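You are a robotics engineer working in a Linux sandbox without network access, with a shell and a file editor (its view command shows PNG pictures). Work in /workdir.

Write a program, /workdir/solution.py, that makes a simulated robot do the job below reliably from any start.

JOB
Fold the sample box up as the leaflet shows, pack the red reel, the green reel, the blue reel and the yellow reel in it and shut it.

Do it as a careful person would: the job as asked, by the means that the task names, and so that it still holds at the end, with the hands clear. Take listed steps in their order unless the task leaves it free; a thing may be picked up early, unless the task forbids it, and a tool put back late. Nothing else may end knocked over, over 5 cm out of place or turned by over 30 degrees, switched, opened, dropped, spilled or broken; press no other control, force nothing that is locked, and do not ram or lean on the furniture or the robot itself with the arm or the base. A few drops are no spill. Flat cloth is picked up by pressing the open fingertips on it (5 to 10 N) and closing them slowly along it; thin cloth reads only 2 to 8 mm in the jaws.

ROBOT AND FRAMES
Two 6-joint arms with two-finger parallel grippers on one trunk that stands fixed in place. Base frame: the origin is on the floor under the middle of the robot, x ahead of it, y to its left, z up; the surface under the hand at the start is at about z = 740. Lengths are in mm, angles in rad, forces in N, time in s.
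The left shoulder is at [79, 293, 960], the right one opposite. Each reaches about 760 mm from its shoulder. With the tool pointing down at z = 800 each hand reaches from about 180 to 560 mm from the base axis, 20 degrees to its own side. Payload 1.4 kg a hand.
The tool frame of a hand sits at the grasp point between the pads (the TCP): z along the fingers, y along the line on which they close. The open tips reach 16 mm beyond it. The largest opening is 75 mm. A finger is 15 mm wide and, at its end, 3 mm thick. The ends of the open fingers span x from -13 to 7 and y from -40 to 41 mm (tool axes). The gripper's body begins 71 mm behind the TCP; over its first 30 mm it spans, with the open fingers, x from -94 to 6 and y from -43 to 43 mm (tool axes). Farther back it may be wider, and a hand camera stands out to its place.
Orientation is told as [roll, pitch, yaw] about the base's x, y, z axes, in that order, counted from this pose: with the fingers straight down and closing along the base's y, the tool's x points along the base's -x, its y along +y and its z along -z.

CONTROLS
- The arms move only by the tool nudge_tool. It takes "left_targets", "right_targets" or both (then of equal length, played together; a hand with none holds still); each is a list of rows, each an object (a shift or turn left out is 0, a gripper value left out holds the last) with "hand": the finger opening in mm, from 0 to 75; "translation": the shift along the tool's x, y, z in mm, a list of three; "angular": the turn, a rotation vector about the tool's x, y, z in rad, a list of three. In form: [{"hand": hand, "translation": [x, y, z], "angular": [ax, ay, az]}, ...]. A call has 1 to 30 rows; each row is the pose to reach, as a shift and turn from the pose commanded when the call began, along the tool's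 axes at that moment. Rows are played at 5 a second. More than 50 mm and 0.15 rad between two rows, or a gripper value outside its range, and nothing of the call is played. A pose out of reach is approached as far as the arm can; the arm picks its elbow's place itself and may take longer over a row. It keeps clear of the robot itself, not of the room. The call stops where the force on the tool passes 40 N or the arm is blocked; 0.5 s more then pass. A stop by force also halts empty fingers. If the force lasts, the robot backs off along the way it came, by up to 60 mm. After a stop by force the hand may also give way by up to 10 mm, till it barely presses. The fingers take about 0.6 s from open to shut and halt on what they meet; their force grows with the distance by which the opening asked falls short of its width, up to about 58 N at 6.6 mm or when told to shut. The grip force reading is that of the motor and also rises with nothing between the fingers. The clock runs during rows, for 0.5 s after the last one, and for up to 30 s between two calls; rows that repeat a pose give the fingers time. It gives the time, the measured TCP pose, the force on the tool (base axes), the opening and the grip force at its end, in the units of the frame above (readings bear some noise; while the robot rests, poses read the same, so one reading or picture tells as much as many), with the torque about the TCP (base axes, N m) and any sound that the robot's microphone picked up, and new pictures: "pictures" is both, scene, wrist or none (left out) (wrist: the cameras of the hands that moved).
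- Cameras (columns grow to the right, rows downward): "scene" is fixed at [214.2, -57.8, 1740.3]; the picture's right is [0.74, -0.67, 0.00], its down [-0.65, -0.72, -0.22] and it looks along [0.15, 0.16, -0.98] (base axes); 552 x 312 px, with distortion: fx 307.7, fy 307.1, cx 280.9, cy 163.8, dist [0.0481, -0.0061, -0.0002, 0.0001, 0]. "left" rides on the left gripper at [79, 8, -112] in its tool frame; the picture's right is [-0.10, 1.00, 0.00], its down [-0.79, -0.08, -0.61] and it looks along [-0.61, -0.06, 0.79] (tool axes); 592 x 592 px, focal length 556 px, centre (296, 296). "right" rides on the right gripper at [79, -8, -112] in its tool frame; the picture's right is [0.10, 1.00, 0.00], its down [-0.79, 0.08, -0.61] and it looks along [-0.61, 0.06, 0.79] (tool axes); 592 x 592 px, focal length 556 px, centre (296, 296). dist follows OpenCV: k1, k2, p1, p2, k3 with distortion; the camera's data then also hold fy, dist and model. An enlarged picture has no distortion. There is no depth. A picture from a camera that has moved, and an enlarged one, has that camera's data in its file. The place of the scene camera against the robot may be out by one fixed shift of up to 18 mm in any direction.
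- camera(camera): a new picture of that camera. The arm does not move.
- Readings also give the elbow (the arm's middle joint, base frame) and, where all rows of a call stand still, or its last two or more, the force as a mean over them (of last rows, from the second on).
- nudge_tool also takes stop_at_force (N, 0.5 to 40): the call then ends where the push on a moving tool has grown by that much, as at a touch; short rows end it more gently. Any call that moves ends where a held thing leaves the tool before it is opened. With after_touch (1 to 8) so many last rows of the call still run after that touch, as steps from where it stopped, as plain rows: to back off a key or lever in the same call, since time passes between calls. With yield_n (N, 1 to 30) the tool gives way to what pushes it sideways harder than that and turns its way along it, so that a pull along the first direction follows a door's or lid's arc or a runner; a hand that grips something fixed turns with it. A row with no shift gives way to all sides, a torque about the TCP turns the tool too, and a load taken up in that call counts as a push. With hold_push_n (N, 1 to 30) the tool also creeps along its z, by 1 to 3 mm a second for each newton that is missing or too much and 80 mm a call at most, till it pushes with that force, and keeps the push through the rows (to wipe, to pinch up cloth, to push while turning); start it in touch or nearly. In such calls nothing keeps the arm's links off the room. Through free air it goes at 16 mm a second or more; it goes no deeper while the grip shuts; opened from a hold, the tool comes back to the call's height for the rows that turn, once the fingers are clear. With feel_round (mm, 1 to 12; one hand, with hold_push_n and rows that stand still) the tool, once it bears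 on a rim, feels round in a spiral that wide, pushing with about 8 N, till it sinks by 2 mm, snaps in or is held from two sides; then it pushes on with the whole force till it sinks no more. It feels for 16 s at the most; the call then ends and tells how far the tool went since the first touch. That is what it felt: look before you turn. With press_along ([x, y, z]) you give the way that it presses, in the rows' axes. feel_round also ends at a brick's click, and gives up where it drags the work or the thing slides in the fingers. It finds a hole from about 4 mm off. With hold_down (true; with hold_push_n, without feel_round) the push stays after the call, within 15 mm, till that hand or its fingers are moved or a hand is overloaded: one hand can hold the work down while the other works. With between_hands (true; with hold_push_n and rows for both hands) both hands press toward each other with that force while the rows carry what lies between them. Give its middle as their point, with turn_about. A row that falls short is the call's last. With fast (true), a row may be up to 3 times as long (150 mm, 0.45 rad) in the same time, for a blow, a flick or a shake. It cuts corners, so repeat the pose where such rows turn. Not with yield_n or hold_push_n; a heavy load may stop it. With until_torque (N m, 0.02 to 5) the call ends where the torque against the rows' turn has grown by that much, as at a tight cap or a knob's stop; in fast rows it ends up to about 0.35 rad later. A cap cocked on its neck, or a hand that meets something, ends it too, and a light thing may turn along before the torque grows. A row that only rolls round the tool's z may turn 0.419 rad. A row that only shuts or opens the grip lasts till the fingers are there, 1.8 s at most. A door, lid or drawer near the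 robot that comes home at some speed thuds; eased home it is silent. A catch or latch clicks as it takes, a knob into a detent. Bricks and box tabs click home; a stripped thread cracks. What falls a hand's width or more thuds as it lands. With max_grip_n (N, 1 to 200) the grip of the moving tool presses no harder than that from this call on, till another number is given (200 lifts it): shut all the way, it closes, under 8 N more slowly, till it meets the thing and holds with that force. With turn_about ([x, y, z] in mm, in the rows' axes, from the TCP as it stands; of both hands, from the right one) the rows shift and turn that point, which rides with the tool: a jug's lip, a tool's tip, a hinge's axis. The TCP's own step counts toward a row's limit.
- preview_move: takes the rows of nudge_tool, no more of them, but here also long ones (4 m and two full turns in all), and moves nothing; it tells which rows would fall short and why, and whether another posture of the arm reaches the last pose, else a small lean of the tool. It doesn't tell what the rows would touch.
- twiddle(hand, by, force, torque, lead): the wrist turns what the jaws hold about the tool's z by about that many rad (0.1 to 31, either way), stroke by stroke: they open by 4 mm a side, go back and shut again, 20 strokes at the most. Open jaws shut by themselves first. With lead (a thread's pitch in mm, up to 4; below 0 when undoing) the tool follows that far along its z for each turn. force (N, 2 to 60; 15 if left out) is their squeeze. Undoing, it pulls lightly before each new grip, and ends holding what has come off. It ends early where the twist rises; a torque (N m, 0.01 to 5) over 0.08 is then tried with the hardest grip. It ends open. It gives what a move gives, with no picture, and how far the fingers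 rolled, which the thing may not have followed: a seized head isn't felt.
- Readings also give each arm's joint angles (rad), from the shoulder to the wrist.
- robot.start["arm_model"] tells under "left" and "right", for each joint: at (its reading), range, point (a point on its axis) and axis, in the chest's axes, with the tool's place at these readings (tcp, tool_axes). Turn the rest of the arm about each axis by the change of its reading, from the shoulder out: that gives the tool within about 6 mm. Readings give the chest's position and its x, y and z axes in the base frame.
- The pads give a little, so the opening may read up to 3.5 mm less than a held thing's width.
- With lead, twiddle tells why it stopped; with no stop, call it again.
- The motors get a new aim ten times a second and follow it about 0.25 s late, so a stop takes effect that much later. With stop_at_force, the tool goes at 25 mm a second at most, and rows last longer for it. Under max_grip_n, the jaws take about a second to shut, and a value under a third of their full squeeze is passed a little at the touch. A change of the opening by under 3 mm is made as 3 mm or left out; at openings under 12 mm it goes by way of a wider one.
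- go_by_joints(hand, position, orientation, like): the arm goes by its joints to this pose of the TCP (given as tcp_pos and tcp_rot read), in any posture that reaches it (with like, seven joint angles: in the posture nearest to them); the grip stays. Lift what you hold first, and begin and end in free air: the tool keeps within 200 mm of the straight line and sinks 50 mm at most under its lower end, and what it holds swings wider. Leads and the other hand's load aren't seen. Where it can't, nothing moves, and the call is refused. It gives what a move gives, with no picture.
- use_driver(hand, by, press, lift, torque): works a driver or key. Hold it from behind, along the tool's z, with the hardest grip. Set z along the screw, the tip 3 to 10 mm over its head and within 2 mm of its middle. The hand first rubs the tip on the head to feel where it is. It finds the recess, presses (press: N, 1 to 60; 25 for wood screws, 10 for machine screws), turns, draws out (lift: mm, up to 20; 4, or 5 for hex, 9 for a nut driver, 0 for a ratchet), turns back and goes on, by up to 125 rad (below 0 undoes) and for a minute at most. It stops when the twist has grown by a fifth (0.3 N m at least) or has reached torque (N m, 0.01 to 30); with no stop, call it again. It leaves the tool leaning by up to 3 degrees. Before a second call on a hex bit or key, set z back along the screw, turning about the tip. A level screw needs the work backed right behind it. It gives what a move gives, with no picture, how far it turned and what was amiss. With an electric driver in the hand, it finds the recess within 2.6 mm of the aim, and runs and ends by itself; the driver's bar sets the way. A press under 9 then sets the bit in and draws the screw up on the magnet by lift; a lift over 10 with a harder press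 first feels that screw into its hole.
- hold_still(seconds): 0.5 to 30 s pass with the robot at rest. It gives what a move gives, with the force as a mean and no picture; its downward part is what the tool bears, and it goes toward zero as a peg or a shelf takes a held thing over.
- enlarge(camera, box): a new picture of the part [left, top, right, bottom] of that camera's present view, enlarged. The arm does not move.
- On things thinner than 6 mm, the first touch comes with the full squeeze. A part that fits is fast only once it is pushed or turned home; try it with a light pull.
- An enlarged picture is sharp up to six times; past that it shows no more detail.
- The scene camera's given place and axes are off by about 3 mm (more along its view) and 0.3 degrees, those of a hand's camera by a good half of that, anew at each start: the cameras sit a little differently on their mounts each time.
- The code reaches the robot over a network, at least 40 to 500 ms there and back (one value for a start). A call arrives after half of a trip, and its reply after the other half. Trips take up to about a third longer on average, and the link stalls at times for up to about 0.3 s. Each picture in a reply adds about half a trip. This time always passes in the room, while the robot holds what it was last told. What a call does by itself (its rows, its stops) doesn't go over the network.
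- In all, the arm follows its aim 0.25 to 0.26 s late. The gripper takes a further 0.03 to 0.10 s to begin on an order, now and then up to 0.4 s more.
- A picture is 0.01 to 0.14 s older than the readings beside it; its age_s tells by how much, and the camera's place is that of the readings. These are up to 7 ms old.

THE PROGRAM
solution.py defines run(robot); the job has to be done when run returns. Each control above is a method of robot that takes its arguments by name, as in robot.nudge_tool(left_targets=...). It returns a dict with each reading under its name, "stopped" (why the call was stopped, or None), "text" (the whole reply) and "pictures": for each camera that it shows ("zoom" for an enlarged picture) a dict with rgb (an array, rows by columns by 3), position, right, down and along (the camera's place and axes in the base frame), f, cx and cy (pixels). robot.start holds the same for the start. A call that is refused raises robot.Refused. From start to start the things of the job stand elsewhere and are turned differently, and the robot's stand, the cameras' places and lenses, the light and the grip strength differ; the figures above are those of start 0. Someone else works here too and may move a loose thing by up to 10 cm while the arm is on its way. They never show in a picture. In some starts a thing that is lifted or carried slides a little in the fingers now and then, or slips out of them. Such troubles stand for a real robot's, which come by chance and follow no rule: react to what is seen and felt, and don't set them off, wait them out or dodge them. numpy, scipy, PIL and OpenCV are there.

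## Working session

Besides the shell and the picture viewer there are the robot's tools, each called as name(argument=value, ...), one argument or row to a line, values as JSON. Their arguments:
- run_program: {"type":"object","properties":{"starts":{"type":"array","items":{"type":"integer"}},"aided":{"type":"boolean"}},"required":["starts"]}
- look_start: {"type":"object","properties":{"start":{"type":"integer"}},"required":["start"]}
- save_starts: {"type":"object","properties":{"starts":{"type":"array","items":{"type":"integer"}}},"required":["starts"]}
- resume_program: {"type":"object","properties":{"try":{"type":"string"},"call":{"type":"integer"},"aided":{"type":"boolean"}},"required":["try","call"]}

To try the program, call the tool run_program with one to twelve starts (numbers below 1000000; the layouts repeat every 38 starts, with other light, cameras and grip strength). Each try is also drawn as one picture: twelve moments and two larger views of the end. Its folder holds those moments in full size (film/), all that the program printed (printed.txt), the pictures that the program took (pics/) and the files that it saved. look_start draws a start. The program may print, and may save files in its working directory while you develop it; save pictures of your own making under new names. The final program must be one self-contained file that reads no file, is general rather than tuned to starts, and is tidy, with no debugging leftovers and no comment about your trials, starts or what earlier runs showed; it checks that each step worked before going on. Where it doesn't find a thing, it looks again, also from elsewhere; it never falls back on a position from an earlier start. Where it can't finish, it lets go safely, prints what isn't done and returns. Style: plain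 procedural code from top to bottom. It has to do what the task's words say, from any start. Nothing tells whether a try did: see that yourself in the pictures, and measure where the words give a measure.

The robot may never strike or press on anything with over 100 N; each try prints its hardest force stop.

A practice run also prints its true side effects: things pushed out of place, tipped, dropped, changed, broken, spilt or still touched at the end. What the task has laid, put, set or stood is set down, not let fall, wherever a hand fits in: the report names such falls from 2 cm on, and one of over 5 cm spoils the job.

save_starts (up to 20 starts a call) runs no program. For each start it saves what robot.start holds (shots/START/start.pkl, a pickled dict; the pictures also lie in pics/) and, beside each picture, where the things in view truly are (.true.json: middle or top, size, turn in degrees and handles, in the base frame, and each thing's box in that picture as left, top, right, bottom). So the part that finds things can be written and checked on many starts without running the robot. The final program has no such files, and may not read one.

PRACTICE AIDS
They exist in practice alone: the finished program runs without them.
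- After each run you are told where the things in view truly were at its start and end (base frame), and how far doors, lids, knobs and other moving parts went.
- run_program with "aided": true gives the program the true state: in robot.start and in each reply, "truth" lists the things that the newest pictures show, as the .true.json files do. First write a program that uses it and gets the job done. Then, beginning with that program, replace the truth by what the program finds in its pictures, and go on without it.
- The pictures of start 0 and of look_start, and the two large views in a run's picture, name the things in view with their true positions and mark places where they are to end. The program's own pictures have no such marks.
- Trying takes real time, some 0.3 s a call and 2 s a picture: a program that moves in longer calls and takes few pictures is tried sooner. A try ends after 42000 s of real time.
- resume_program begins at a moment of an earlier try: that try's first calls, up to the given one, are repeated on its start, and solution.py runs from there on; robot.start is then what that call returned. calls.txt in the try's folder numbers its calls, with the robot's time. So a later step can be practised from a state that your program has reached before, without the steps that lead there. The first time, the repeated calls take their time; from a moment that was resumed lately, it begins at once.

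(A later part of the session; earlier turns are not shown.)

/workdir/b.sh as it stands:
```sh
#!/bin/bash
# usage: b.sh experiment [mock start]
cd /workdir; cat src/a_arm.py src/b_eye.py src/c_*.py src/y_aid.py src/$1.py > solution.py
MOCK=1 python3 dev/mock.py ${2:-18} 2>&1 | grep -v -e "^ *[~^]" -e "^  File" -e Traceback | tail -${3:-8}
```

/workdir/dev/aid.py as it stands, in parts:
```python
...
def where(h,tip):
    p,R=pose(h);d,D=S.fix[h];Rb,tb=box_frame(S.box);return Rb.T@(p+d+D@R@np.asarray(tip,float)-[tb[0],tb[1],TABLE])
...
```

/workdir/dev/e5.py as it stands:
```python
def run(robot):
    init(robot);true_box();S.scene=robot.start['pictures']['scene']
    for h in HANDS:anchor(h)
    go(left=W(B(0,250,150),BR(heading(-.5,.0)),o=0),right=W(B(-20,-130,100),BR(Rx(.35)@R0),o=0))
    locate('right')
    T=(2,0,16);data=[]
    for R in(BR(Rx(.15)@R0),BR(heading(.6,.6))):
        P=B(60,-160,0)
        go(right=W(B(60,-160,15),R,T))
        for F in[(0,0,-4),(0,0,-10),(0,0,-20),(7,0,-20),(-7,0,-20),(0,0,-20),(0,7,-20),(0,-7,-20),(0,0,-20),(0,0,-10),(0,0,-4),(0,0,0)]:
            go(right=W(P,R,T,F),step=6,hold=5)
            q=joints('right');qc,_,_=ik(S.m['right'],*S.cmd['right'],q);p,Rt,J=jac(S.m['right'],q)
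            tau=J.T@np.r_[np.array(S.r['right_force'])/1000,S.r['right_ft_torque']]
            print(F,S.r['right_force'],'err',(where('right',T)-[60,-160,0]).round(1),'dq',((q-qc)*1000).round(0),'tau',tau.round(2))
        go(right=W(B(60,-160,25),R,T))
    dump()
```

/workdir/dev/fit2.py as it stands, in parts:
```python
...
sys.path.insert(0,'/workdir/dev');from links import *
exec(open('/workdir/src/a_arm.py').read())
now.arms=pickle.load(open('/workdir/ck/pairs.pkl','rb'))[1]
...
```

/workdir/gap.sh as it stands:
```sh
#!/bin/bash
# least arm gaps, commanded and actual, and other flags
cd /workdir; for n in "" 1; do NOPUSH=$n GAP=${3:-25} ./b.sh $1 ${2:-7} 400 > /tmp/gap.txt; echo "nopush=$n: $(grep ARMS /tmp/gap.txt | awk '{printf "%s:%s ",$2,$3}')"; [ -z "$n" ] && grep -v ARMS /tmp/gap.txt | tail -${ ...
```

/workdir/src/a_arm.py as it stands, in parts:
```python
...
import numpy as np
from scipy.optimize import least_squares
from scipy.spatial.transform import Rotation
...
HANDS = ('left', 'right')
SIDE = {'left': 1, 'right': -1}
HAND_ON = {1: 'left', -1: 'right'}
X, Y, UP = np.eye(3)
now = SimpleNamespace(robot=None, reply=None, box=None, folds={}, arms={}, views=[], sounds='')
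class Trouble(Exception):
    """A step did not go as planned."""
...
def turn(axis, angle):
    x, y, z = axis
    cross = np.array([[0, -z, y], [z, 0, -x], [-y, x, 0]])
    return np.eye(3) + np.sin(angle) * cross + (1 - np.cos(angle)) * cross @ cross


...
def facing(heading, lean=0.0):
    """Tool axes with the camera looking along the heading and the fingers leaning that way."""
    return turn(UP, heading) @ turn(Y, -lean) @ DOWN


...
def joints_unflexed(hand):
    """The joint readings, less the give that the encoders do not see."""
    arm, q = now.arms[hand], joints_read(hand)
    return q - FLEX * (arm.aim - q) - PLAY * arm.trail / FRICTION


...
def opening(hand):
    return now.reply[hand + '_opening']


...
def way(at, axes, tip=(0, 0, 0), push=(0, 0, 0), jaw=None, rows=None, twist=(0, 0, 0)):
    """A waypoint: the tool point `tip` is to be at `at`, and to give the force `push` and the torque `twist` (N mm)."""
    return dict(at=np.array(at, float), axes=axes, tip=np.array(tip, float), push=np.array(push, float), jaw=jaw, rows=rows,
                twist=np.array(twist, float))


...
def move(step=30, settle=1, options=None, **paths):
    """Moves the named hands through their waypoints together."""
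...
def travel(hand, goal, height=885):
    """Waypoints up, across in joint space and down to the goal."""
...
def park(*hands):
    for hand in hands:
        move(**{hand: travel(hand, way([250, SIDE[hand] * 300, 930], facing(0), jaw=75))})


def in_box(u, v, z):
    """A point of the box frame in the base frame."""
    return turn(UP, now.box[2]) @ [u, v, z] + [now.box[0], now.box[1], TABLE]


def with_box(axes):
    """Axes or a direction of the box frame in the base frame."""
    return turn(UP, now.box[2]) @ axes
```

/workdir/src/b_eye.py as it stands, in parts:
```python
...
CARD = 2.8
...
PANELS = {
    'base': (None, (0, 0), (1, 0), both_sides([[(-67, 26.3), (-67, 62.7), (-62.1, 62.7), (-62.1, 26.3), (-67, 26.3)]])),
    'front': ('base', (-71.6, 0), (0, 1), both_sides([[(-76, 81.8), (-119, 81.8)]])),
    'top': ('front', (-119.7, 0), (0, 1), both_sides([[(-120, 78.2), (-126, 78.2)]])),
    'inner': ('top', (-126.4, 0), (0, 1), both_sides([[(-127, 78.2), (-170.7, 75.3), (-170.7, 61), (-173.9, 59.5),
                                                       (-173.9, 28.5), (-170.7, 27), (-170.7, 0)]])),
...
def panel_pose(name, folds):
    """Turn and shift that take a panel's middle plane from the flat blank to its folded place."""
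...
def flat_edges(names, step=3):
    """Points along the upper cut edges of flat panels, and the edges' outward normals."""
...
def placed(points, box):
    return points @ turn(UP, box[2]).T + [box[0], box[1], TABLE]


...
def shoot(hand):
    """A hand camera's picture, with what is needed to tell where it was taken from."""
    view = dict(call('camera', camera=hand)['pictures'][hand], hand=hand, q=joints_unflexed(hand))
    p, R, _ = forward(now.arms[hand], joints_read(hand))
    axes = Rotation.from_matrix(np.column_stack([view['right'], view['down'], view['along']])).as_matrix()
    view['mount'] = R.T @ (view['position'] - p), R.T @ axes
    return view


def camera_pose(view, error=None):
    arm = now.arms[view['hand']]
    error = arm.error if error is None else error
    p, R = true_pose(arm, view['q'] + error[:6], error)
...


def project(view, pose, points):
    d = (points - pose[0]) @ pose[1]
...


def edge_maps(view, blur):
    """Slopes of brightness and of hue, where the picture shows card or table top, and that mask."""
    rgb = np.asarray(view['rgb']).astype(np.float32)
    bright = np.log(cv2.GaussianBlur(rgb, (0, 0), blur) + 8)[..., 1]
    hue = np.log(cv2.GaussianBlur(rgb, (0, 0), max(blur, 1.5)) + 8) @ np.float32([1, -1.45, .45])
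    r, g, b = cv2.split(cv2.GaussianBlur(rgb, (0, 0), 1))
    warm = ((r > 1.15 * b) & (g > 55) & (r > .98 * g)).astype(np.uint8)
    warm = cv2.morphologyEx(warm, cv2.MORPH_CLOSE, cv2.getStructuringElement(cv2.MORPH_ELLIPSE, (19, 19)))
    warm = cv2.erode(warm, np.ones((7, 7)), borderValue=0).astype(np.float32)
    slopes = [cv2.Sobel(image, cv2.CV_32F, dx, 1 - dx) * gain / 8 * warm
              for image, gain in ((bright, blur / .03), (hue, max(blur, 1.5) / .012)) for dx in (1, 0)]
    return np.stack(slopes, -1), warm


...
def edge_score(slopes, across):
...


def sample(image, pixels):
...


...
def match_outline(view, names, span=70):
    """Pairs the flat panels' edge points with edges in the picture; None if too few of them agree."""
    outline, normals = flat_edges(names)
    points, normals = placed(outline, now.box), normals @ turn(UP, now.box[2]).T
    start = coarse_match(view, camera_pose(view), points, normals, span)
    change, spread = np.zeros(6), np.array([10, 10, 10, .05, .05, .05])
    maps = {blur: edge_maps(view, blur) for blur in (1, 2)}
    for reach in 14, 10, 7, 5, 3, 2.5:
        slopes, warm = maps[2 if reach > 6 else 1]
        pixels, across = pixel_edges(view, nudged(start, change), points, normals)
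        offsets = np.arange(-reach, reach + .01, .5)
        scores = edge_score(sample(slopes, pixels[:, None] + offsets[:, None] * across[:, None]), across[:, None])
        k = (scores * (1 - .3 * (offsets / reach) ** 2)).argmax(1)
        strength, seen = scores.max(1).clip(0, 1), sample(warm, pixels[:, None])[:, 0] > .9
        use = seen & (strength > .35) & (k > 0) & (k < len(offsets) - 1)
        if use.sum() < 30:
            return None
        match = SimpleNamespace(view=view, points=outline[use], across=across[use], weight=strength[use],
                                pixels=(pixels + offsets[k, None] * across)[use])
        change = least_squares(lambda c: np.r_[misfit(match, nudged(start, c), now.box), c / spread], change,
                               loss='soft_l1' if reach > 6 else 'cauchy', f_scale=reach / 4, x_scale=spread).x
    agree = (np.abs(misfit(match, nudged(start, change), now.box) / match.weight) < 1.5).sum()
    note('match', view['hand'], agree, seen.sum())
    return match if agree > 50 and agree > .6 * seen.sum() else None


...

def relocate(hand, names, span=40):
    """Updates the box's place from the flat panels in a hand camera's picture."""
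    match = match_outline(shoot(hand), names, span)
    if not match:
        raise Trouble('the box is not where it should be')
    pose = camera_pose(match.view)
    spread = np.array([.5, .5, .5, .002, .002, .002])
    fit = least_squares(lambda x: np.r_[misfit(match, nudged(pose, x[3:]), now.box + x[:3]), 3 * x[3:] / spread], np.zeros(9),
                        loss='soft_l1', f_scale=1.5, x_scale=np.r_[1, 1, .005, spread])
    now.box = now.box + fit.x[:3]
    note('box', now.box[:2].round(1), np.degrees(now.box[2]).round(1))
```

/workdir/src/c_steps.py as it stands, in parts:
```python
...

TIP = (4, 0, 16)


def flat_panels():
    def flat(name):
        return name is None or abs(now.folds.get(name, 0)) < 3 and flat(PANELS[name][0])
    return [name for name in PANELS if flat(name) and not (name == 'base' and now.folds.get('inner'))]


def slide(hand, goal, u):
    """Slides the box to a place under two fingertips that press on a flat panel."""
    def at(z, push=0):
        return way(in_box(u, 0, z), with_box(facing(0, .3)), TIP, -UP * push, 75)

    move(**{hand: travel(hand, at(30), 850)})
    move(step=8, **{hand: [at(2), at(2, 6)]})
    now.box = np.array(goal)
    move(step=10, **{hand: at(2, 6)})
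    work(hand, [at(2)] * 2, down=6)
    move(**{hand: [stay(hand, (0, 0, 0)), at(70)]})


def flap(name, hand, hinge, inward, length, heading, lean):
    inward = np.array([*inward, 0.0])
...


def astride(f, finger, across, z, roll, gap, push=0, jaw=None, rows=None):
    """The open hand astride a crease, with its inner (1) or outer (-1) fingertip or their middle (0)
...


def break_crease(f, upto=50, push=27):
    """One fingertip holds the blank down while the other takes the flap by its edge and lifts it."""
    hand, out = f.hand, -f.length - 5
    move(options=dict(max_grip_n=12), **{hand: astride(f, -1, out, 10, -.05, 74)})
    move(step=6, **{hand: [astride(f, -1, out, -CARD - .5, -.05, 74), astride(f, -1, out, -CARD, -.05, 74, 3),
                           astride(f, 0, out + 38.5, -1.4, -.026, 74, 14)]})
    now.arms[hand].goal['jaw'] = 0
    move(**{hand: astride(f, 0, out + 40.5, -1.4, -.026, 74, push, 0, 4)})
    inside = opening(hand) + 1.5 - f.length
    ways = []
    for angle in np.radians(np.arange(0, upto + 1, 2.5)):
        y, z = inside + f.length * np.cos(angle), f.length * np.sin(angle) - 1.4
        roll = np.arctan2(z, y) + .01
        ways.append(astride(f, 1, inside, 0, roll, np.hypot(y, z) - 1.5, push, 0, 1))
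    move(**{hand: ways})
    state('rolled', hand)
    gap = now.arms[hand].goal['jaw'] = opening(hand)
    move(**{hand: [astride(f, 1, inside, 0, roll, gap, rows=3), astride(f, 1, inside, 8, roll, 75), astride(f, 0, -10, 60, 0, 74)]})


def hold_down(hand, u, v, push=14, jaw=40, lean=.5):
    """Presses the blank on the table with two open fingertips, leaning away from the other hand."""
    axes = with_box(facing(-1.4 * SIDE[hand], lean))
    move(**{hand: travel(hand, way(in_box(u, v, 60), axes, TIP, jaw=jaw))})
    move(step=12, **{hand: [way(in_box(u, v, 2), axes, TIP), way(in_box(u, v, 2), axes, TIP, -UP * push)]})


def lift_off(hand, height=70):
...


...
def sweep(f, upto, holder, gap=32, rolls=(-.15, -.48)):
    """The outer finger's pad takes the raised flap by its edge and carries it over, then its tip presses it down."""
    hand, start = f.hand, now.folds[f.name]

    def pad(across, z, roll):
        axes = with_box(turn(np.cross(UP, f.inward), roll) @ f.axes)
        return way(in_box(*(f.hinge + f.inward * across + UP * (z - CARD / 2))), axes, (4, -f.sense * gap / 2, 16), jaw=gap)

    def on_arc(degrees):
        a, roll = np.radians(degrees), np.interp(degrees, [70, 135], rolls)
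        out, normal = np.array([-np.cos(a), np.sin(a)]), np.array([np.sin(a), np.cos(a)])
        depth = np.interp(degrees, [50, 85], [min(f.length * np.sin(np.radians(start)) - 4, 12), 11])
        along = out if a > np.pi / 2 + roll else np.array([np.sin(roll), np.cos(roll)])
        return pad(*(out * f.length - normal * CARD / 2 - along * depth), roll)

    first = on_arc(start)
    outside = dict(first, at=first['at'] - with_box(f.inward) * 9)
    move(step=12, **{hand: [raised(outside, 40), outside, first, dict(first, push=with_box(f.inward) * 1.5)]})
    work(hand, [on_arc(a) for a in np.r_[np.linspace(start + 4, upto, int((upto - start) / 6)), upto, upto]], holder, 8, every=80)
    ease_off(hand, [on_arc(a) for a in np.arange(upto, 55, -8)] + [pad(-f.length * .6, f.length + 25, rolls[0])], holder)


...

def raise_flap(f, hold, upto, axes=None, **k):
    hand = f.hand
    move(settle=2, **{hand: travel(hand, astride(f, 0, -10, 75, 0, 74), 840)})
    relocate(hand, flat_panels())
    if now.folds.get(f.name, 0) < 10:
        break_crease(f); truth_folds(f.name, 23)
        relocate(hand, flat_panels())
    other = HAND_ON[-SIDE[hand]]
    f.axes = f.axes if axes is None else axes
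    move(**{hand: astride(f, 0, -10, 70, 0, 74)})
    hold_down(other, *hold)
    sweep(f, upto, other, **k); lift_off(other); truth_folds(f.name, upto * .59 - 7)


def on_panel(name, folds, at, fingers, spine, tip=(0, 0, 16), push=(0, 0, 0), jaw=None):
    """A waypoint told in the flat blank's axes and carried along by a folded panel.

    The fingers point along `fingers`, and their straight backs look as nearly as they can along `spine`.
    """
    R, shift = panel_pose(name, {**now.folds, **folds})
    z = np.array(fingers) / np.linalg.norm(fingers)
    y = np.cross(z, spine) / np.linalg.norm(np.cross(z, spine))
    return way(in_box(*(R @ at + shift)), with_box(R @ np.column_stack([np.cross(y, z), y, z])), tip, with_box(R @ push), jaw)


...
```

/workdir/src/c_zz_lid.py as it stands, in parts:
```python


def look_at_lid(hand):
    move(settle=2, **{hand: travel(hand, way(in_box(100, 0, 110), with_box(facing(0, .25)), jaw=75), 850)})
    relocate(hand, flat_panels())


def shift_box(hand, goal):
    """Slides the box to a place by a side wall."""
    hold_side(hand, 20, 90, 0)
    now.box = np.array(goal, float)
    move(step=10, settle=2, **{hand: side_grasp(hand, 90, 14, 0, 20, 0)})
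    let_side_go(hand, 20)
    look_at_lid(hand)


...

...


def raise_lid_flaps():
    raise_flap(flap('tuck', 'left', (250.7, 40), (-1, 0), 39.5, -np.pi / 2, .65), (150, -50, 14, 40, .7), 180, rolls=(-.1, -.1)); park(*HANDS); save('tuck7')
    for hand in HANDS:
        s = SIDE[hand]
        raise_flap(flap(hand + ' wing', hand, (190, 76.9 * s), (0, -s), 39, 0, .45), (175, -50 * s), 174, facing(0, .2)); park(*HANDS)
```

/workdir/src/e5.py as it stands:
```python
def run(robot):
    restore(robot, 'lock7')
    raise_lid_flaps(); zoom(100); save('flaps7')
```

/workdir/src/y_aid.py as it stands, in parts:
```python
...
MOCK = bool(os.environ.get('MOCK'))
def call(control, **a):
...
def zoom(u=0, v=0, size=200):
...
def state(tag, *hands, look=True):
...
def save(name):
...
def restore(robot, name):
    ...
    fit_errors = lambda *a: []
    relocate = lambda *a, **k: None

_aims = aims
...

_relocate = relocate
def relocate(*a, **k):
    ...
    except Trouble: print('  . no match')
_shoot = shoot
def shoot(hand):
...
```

View /workdir/pics/a.png

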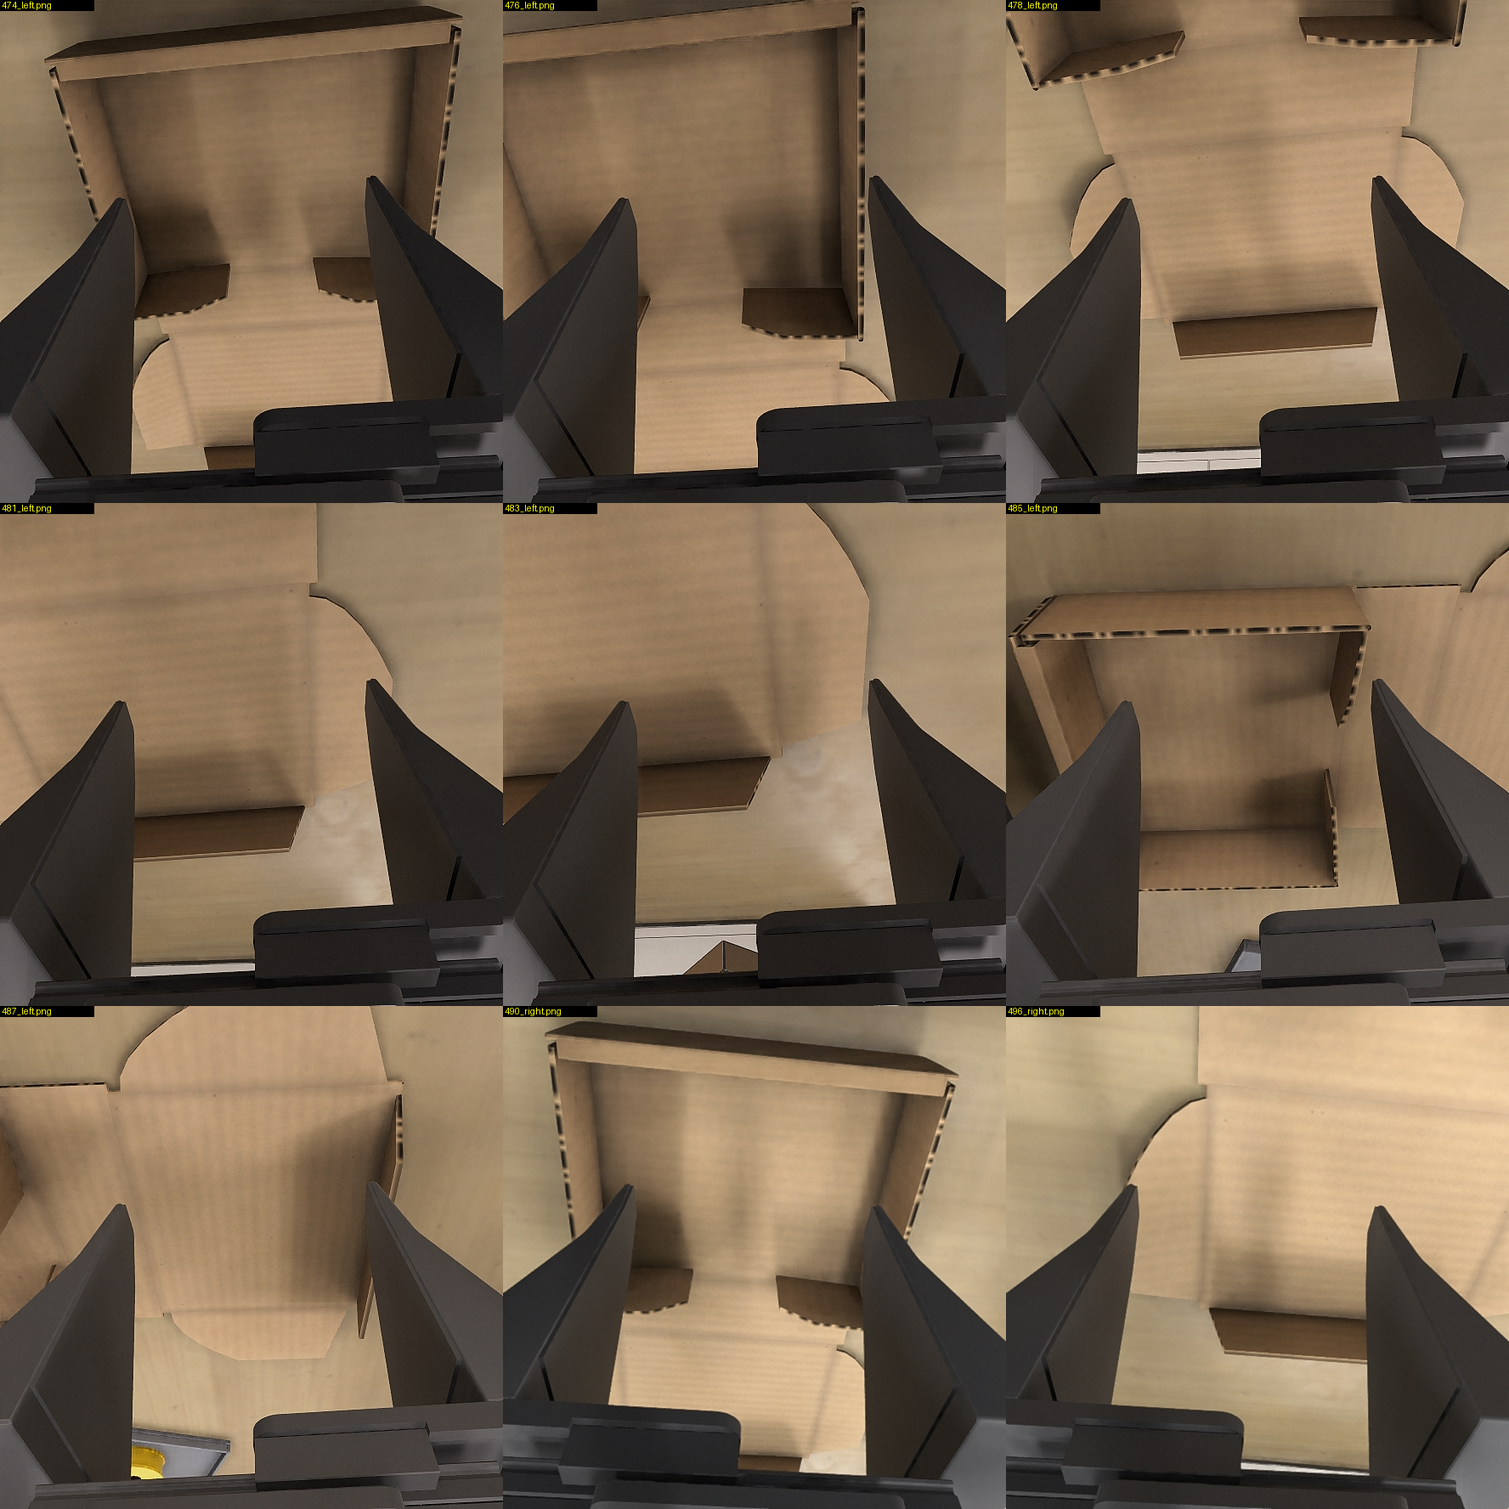

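```bash
cd /workdir; python3 - <<'EOF'
s=open('src/b_eye.py').read()
i=s.index('def relocate(')
s=s[:i]+'''def lies_flat(name, folds):
    return name is None or abs(folds.get(name, 0)) < 3 and lies_flat(PANELS[name][0], folds)


def panel_shape(name):
    """The convex outline of a panel in the flat blank."""
    corners = [(u, v) for u in (-71.5, 71.5) for v in (-81.5, 81.5)] if name == 'base' else sum(PANELS[name][3], [])
    return cv2.convexHull(np.float32(corners))[:, 0]


def in_sight(points, eye, folds):
    """Which points of the box frame no panel hides from the eye."""
    free = points[:, 2] > -1
    for name in PANELS:
        R, shift = panel_pose(name, folds)
        start, ray = (points - shift) @ R, (eye - points) @ R
        share = -start[:, 2] / np.where(np.abs(ray[:, 2]) < 1e-6, 1e-6, ray[:, 2])
        hit, shape = (start + share[:, None] * ray)[:, None, :2], panel_shape(name)
        side, to = np.roll(shape, -1, 0) - shape, hit - shape
        inside = (side[:, 0] * to[..., 1] - side[:, 1] * to[..., 0] > 0).all(1)
        free &= ~(inside & (share > .02) & (share < 1) & (np.abs(start[:, 2]) > CARD / 2))
    return free


def seen_edges(view, names, folds):
    """The panels' cut edges that a view should show: points, directions and whether they lie on the table."""
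    parts = []
    for name in names:
        (R, shift), flat = panel_pose(name, folds), lies_flat(name, folds)
        points, normals = flat_edges([name])
        points[:, 2] = CARD / 2 * flat
        parts.append(np.column_stack([points @ R.T + shift, np.cross(UP, normals) @ R.T, np.full(len(points), flat)]))
    edges = np.concatenate(parts)
    eye = (view['pose'][0] - in_box(0, 0, 0)) @ turn(UP, now.box[2])
    return edges[in_sight(edges[:, :3], eye, folds)]


def study(hand):
    """A hand camera's picture with its maps of edges, one coarse and one fine."""
    view = shoot(hand)
    view['pose'], view['maps'] = camera_pose(view), []
    slopes, warm = edge_maps(view, 1)
    gx, gy = slopes[..., 0], slopes[..., 1]
    for blur in 3, 1.2:
        bands = [cv2.GaussianBlur(product, (0, 0), blur + 2) for product in (gx * gx, 2 * gx * gy, gy * gy)]
        view['maps'].append((edge_maps(view, blur)[0], np.dstack(bands + [warm])))
    return view


def likeness(view, level, edges, box):
    """For each edge point how well the picture bears it out, from -1 to 1; 0 where it cannot tell."""
    start, end = (project(view, view['pose'], placed(edges[:, :3] + edges[:, 3:6] * k, box)) for k in (0, 1))
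    along = end - start
    length = np.linalg.norm(along, axis=1)
    x, y = -along[:, 1] / (length + 1e-9), along[:, 0] / (length + 1e-9)
    slopes, bands = (sample(image, start[:, None])[:, 0] for image in view['maps'][level])
    band = np.sqrt((bands[:, 0] * x * x + bands[:, 1] * x * y + bands[:, 2] * y * y).clip(0))
    score = np.where(edges[:, 6], edge_score(slopes, np.stack([x, y], -1)) / 1.6, band / (band + 1.2))
    return (score.clip(-.2, 1) - .3) * (bands[:, 3] > .9) * (length / 2).clip(0, 1)


def place_box(view, names, reach=12):
    """Fits the box's place to the edges of the named panels; tells whether they were found."""
    edges, spread = seen_edges(view, names, now.folds), np.array([reach, reach, reach / 150])
    middle = edges[:, :2].mean(0)

    def moved(change):
        heading = now.box[2] + change[2]
        return np.r_[(in_box(*middle, 0) - turn(UP, heading) @ [*middle, 0])[:2] + change[:2], heading]

    def cost(share, level):
        return 2 * share @ share - likeness(view, level, edges, moved(share * spread)).sum()

    grid = np.stack(np.meshgrid(*[np.linspace(-1, 1, 2 * int(reach / n) + 1) for n in (2, 2, 3)]), -1).reshape(-1, 3)
    share = min(grid, key=lambda share: cost(share, 0))
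    for level in 0, 1:
        simplex = share + np.r_[np.zeros((1, 3)), np.eye(3) / reach]
        share = minimize(cost, share, (level,), 'Nelder-Mead', options=dict(initial_simplex=simplex, xatol=.005, fatol=.01)).x
    scores = likeness(view, 1, edges, moved(share * spread))
    note('fit', (scores > 0).sum(), (scores != 0).sum(), moved(share * spread) * [1, 1, 57.3])
    if (scores > 0).sum() < max(25, .55 * (scores != 0).sum()):
        return False
    now.box = moved(share * spread)
    return True


def crease_angle(view, name, least=0, most=130):
    """The angle at which a panel's edges fit the picture best, or None if they fit nowhere."""
    angles = np.arange(least, most + 1)
    scores = [likeness(view, 1, seen_edges(view, [name], {**now.folds, name: angle}), now.box).sum() for angle in angles]
    return float(angles[np.argmax(scores)]) if max(scores) > 3 else None
'''
s=s.replace('''        if use.sum() < 30:''','''        if use.sum() < 30:''')
open('src/b_eye.py','w').write(s)
s=open('src/a_arm.py').read()
s=s.replace('from scipy.optimize import least_squares','from scipy.optimize import least_squares, minimize')
open('src/a_arm.py','w').write(s)
EOF
cat > dev/tv.py <<'EOF'
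import sys,pickle,time
src=''.join(open(f'/workdir/src/{n}.py').read() for n in ('a_arm','b_eye'))
exec(src)
from PIL import Image
np.set_printoptions(precision=1,suppress=True,linewidth=190)
def note(*a): print('  .',*a,end=' ')
def draw(view,folds,names=None):
    im=np.ascontiguousarray(view['rgb']).copy();e=seen_edges(view,names or list(PANELS),folds);sc=likeness(view,1,e,now.box)
    for p,s in zip(project(view,view['pose'],placed(e[:,:3],now.box)),sc):
        if abs(p).max()<2000:cv2.circle(im,(int(round(p[0])),int(round(p[1]))),2,(0,255,0) if s>0 else (255,0,0) if s<0 else (90,90,255),-1)
    return im
def sheet(ims,cols=3,sc=.8,out='/workdir/pics/a.png'):
    ims=ims+[ims[0]*0]*(-len(ims)%cols);W=np.vstack([np.hstack(ims[i:i+cols]) for i in range(0,len(ims),cols)]);Image.fromarray(cv2.resize(W,None,fx=sc,fy=sc,interpolation=cv2.INTER_AREA)).save(out)
def load(shot):
    global shoot
    now.arms=shot['arms'];now.box=np.array(shot['box']);now.folds=dict(shot['folds']);shoot=lambda h:dict(shot['view']);return study(shot['view']['hand'])
EOF
cat > /tmp/t.py <<'EOF'
exec(open('/workdir/dev/tv.py').read())
ims=[]
F={'front':89.5,'top':87,'inner':92,'tuck':100,'left side':89,'right side':90,'left front ear':90,'right front ear':90,'left back ear':95,'right back ear':95,'left wing':2.5,'right wing':22}
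for shot in pickle.load(open('/workdir/runs/079_start7/views.pkl','rb')):
    v=load(shot);now.folds=dict(F);t=time.time();now.box=now.box+[4,-5,.02]
    ok=place_box(v,[n for n in PANELS if n not in('base','inner')]);print(ok,end=' ')
    print([crease_angle(v,n) for n in('left side','right side','left back ear','right back ear','left wing','right wing','tuck')],round(time.time()-t,1))
    ims.append(draw(v,now.folds))
sheet(ims[:7]+ims[7:11:3])
EOF
python3 /tmp/t.py
```

```text
  . fit 180 187 [275.   -0.7   0.5] True [89.0, 89.0, 98.0, 96.0, None, 20.0, None] 1.7
  . fit 98 116 [274.4   0.6   1.6] True [90.0, 121.0, 95.0, None, 1.0, None, None] 1.7
  . fit 202 203 [272.5  -0.6   0.9] True [None, 91.0, 95.0, 94.0, 2.0, 2.0, 101.0] 1.6
  . fit 70 80 [273.6  -1.6   1.3] True [None, None, None, None, 2.0, None, 100.0] 1.6
  . fit 58 73 [273.5  -4.4   1.9] True [None, None, None, None, 2.0, None, 97.0] 1.6
  . fit 199 207 [271.9  -2.6   1.2] True [90.0, 89.0, 95.0, 95.0, None, None, None] 1.6
  . fit 138 200 [272.5  -1.8   1. ] True [None, None, 0.0, 40.0, 2.0, None, 103.0] 1.6
  . fit 197 223 [268.7  -0.4   0.7] True [89.0, 90.0, 93.0, 90.0, None, 94.0, None] 1.6
  . fit 112 115 [273.6  -1.2   0.9] True [129.0, 90.0, None, 99.0, None, 3.0, None] 1.6
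  . fit 237 243 [271.6   0.2   0.7] True [90.0, None, 95.0, 95.0, 2.0, 112.0, 100.0] 1.6
  . fit 91 101 [272.8  -0.4   0.8] True [None, None, None, None, None, 24.0, 101.0] 1.6
  . fit 70 76 [273.5  -1.5   0.9] True [None, None, None, None, None, 23.0, 100.0] 1.6
  . fit 219 255 [271.4   1.3   0.5] True [89.0, 91.0, 96.0, 97.0, None, None, None] 1.7
  . fit 169 235 [272.3   0.6   0.9] True [None, None, None, 0.0, None, 22.0, 101.0] 1.7
```

View /workdir/pics/a.png

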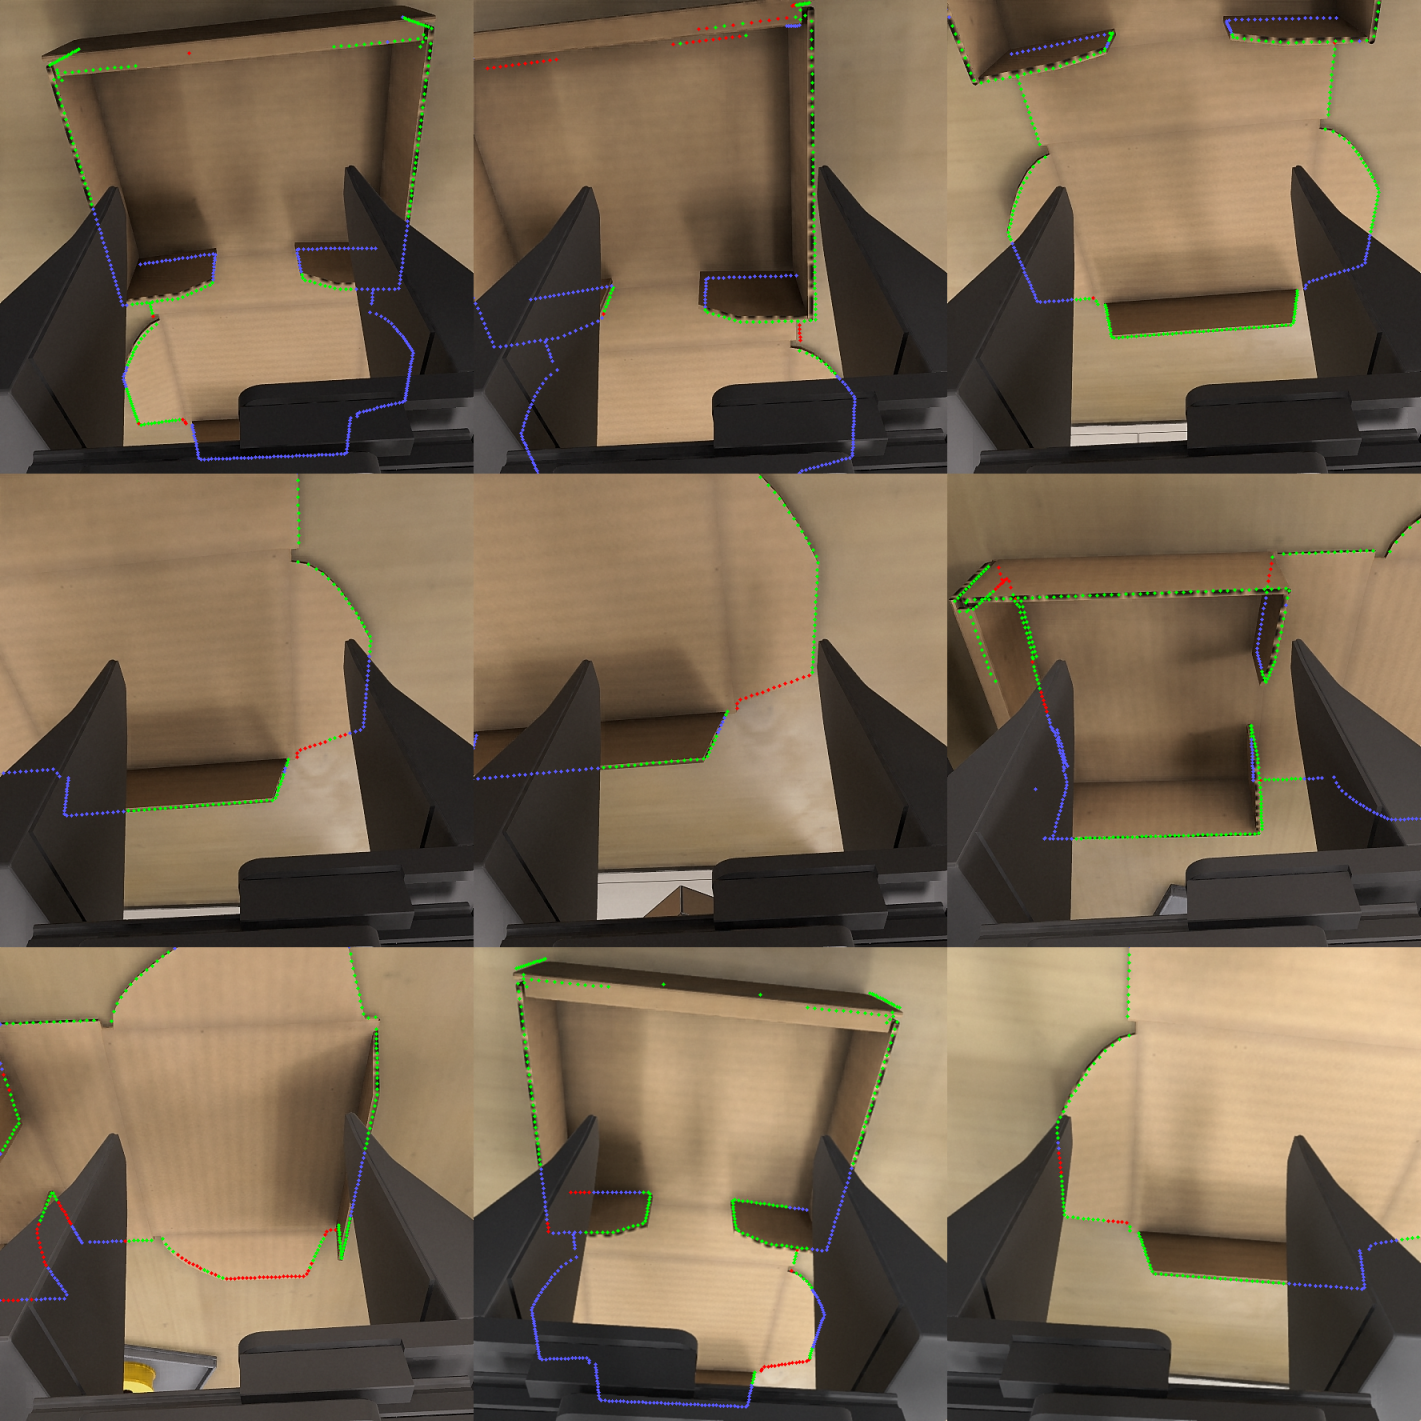

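```bash
cd /workdir; python3 - <<'EOF'
s=open('src/b_eye.py').read()
s=s.replace('''    view = dict(call('camera', camera=hand)['pictures'][hand], hand=hand, q=joints_unflexed(hand))
''','''    view = dict(call('camera', camera=hand)['pictures'][hand], hand=hand, q=joints_unflexed(hand), jaw=opening(hand))
''')
s=s.replace('''def edge_maps(view, blur):''','''def past_fingers(view):
    """The mask of what a hand camera sees past its own gripper."""
    mask, gap = np.ones(np.shape(view['rgb'])[:2], np.uint8), view['jaw'] / 2
    parts = [[(x, s * y, z) for xs, ys, z in (((7, -8), (gap, gap + 3), 16), ((7, -80), (gap, gap + 27), -60)) for x in xs for y in ys]
             for s in (1, -1)] + [[(x, y, z) for x in (7, -94) for y in (-65, 65) for z in (-62, -100)]]
    for part in parts:
        cv2.fillConvexPoly(mask, cv2.convexHull(project(view, view['mount'], np.array(part)).round().astype(np.int32)), 0)
    return cv2.erode(mask, np.ones((17, 17)))


def edge_maps(view, blur):''')
s=s.replace('''    warm = ((r > 1.15 * b) & (g > 55) & (r > .98 * g)).astype(np.uint8)''','''    warm = ((r > 1.15 * b) & (g > 25) & (r > .98 * g)).astype(np.uint8)''')
s=s.replace('''    warm = cv2.erode(warm, np.ones((7, 7)), borderValue=0).astype(np.float32)''','''    warm = cv2.erode(warm * past_fingers(view), np.ones((7, 7)), borderValue=0).astype(np.float32)''')
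open('src/b_eye.py','w').write(s)
s=open('dev/tv.py').read()
s=s.replace("dict(shot['view']);","{'jaw':75,**shot['view']};")
open('dev/tv.py','w').write(s)
EOF
sed -i 's/ims.append(draw(v,now.folds))/ims.append((draw(v,now.folds)*(.6+.4*v["maps"][0][1][...,3:])).astype(np.uint8))/; s/^sheet.*/sheet([ims[i] for i in (0,2,6,7,9,13)],3,.6)/' /tmp/t.py; python3 /tmp/t.py
```

```text
  . fit 179 180 [268.9  -1.3   0.8] True [88.0, 90.0, 93.0, 92.0, None, None, None] 2.0
  . fit 104 112 [269.1  -0.7   0.6] True [89.0, 122.0, 94.0, None, None, None, None] 1.9
  . fit 221 223 [271.3  -0.4   0.7] True [None, 90.0, 95.0, 95.0, 2.0, 9.0, 100.0] 2.0
  . fit 62 71 [273.8  -1.8   1.4] True [None, None, None, None, 2.0, None, 102.0] 1.8
  . fit 53 66 [272.5  -0.1   0.6] True [None, None, None, None, 2.0, None, 3.0] 2.1
  . fit 216 233 [270.9  -2.4   1.2] True [90.0, 89.0, 97.0, 96.0, 1.0, None, None] 2.1
  . fit 110 147 [272.4  -1.5   0.9] True [None, None, 0.0, None, 1.0, None, 103.0] 1.9
  . fit 178 180 [268.8  -0.2   0.6] True [89.0, 89.0, 93.0, 92.0, None, None, None] 1.9
  . fit 125 127 [273.4  -1.2   0.9] True [128.0, 90.0, None, 100.0, None, None, None] 2.1
  . fit 223 224 [271.4  -0.    0.8] True [90.0, None, 95.0, 95.0, 0.0, 16.0, 100.0] 1.9
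  . fit 65 70 [272.6  -0.4   0.8] True [None, None, None, None, None, 23.0, 101.0] 1.8
  . fit 67 74 [273.   -2.    1.1] True [None, None, None, None, None, 23.0, 100.0] 1.8
  . fit 173 193 [270.6   1.3   0.5] True [None, 91.0, 96.0, 96.0, None, None, None] 1.8
  . fit 144 181 [272.2   0.5   0.9] True [None, None, None, 0.0, None, 22.0, 104.0] 2.0
```

View /workdir/pics/a.png

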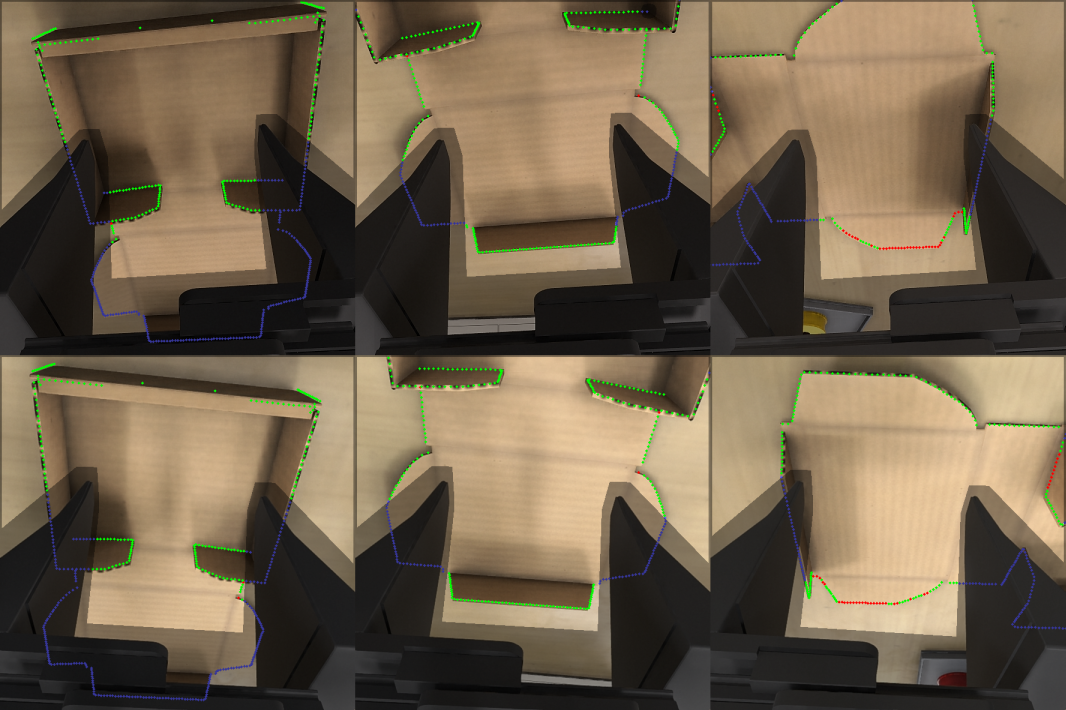

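```bash
cd /workdir; python3 - <<'EOF'
s=open('src/b_eye.py').read()
s=s.replace("return cv2.erode(mask, np.ones((17, 17)))","return cv2.erode(mask, np.ones((9, 9)))")
i=s.index('def crease_angle(')
s=s[:i]+'''def hangs_on(name, creases):
    return name is not None and (name in creases or hangs_on(PANELS[name][0], creases))


def crease_angle(view, name):
    """The angle at which the edges beyond a crease fit the picture best, or None if they fit nowhere."""
    angles, names = np.arange(0, 126), [panel for panel in PANELS if hangs_on(panel, [name])]
    scores = [likeness(view, 1, seen_edges(view, names, {**now.folds, name: angle}), now.box).sum() for angle in angles]
    note(name, angles[np.argmax(scores)], round(max(scores), 1))
    return float(angles[np.argmax(scores)]) if max(scores) > 3 else None


def survey(hand, u, v, z, *creases):
    """Looks at the box from above a point of it, and updates its place and the angles of the named creases."""
    hidden = ['inner', 'left front ear', 'right front ear'] * ('inner' in now.folds)
    known = [name for name in PANELS if not hangs_on(name, [*creases, *hidden]) and not (hidden and name == 'base')]
    for back, higher, reach in (0, 0, 12), (25, 30, 24), (-15, 45, 36):
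        move(settle=2, **{hand: travel(hand, way(in_box(u - back, v, z + higher), with_box(facing(0)), jaw=75), 850)})
        view = study(hand)
        if place_box(view, known, reach):
            angles = {name: crease_angle(view, name) for name in creases}
            if None not in angles.values():
                return now.folds.update(angles)
    raise Trouble('the box is not as it should be')
'''
open('src/b_eye.py','w').write(s)

s=open('src/c_steps.py').read()
i=s.index('def flat_panels');j=s.index('def slide')
s=s[:i]+s[j:]
s=s.replace("hand, out = f.hand, -f.length - 5","hand, out = f.hand, -f.length - 8").replace("out + 40.5","out + 42")
i=s.index('def raise_flap');j=s.index('def on_panel')
s=s[:i]+'''def raise_flap(f, look, hold, upto, least, axes=None, **k):
    """Breaks a flap's crease and folds it so far over that it springs back to about upright."""
    hand, other = f.hand, HAND_ON[-SIDE[f.hand]]
    survey(hand, *look)
    for _ in range(5):
        move(**{hand: travel(hand, astride(f, 0, -10, 70, 0, 74), 840)})
        if now.folds.get(f.name, 0) < 12:
            break_crease(f); guess = 22
        else:
            hold_down(other, *hold)
            sweep(SimpleNamespace(**{**vars(f), 'axes': f.axes if axes is None else axes}), upto, other, **k)
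            lift_off(other); park(other); guess = least + 5
        survey(hand, *look, f.name); state('now')
        if MOCK: now.folds[f.name] = guess
        if now.folds[f.name] >= least:
            return park(hand)
    raise Trouble(f'the {f.name} does not stay up')


'''+s[j:]
s=s.replace("holder, 8, every=80)","holder, 8, every=EVERY)").replace("TIP = (4, 0, 16)","TIP = (4, 0, 16)\nEVERY = 80")
open('src/c_steps.py','w').write(s)

s=open('src/c_zz_lid.py').read()
i=s.index('def look_at_lid');j=s.index('def shift_box')
s=s[:i]+s[j:]
s=s.replace("    look_at_lid(hand)\n","    survey(hand, 90, 0, 120)\n")
i=s.index('def raise_lid_flaps')
s=s[:i]+'''def raise_tuck():
    raise_flap(flap('tuck', 'left', (250.7, 40), (-1, 0), 39.5, -np.pi / 2, .65), (125, 0, 110), (150, -50, 14, 40, .7), 180, 93, rolls=(-.1, -.1))


def raise_wings():
    for hand in HANDS:
        s = SIDE[hand]
        raise_flap(flap(hand + ' wing', hand, (190, 76.9 * s), (0, -s), 39, 0, .45), (125, 80 * s, 90), (175, -50 * s), 174, 86, facing(0, .2))
'''
open('src/c_zz_lid.py','w').write(s)

s=open('src/y_aid.py').read()
s=s.replace("    relocate = lambda *a, **k: None\n","    study = lambda hand: shoot(hand); place_box = lambda *a: True; crease_angle = lambda v, n: now.folds.get(n, 0)\n")
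i=s.index('_relocate = relocate');j=s.index('_shoot = shoot')
s=s[:i]+s[j:]
open('src/y_aid.py','w').write(s)
open('src/e5.py','w').write('''def run(robot):
    global EVERY; EVERY = 4
    restore(robot, 'tuck7')
    raise_wings(); zoom(100); save('flaps7')
''')
EOF
./gap.sh e5 7 12;./b.sh e5 7 20; python3 -c "
import pickle;d=pickle.load(open('/workdir/ck/tuck7.pkl','rb'));print(d['folds'])"
```

```text
nopush=: 11:7 58:11 
mock ok 96 calls
nopush=1: 11:7 58:11 
   ARMS 11 7 [[451.0, 91.0, 825.0], [449.0, -45.0, 889.0]] ([(1, 80, -12, -14), (3, -107, 24, -81)], [484.0, 32.0, 1009.0])
mock ok 96 calls
{'left side': 89.1, 'left back ear': 94.8, 'back': -0.0, 'left front ear': 93.4, 'left wing': 0.1, 'front': 90, 'lid': 0.0, 'top': 87.2, 'right side': 89.7, 'right back ear': 94.5, 'inner': 98, 'right front ear': 58.6, 'right wing': 0.1, 'tuck': 100.0}
```

```bash
cd /workdir; sed -i 's/travel(hand, way(in_box(u, v, 60), axes, TIP, jaw=jaw))})/travel(hand, way(in_box(u, v, 60), axes, TIP, jaw=jaw), 840)})/' src/c_steps.py; sed -i "s/restore(robot, 'tuck7')/restore(robot, 'tuck7'); now.folds.update({'right front ear': 90, 'left front ear': 90, 'inner': 92})/" src/e5.py; ./gap.sh e5 7 12;./b.sh e5 7 20
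```

```text
nopush=: 
mock ok 96 calls
nopush=1: 
mock ok 96 calls
```

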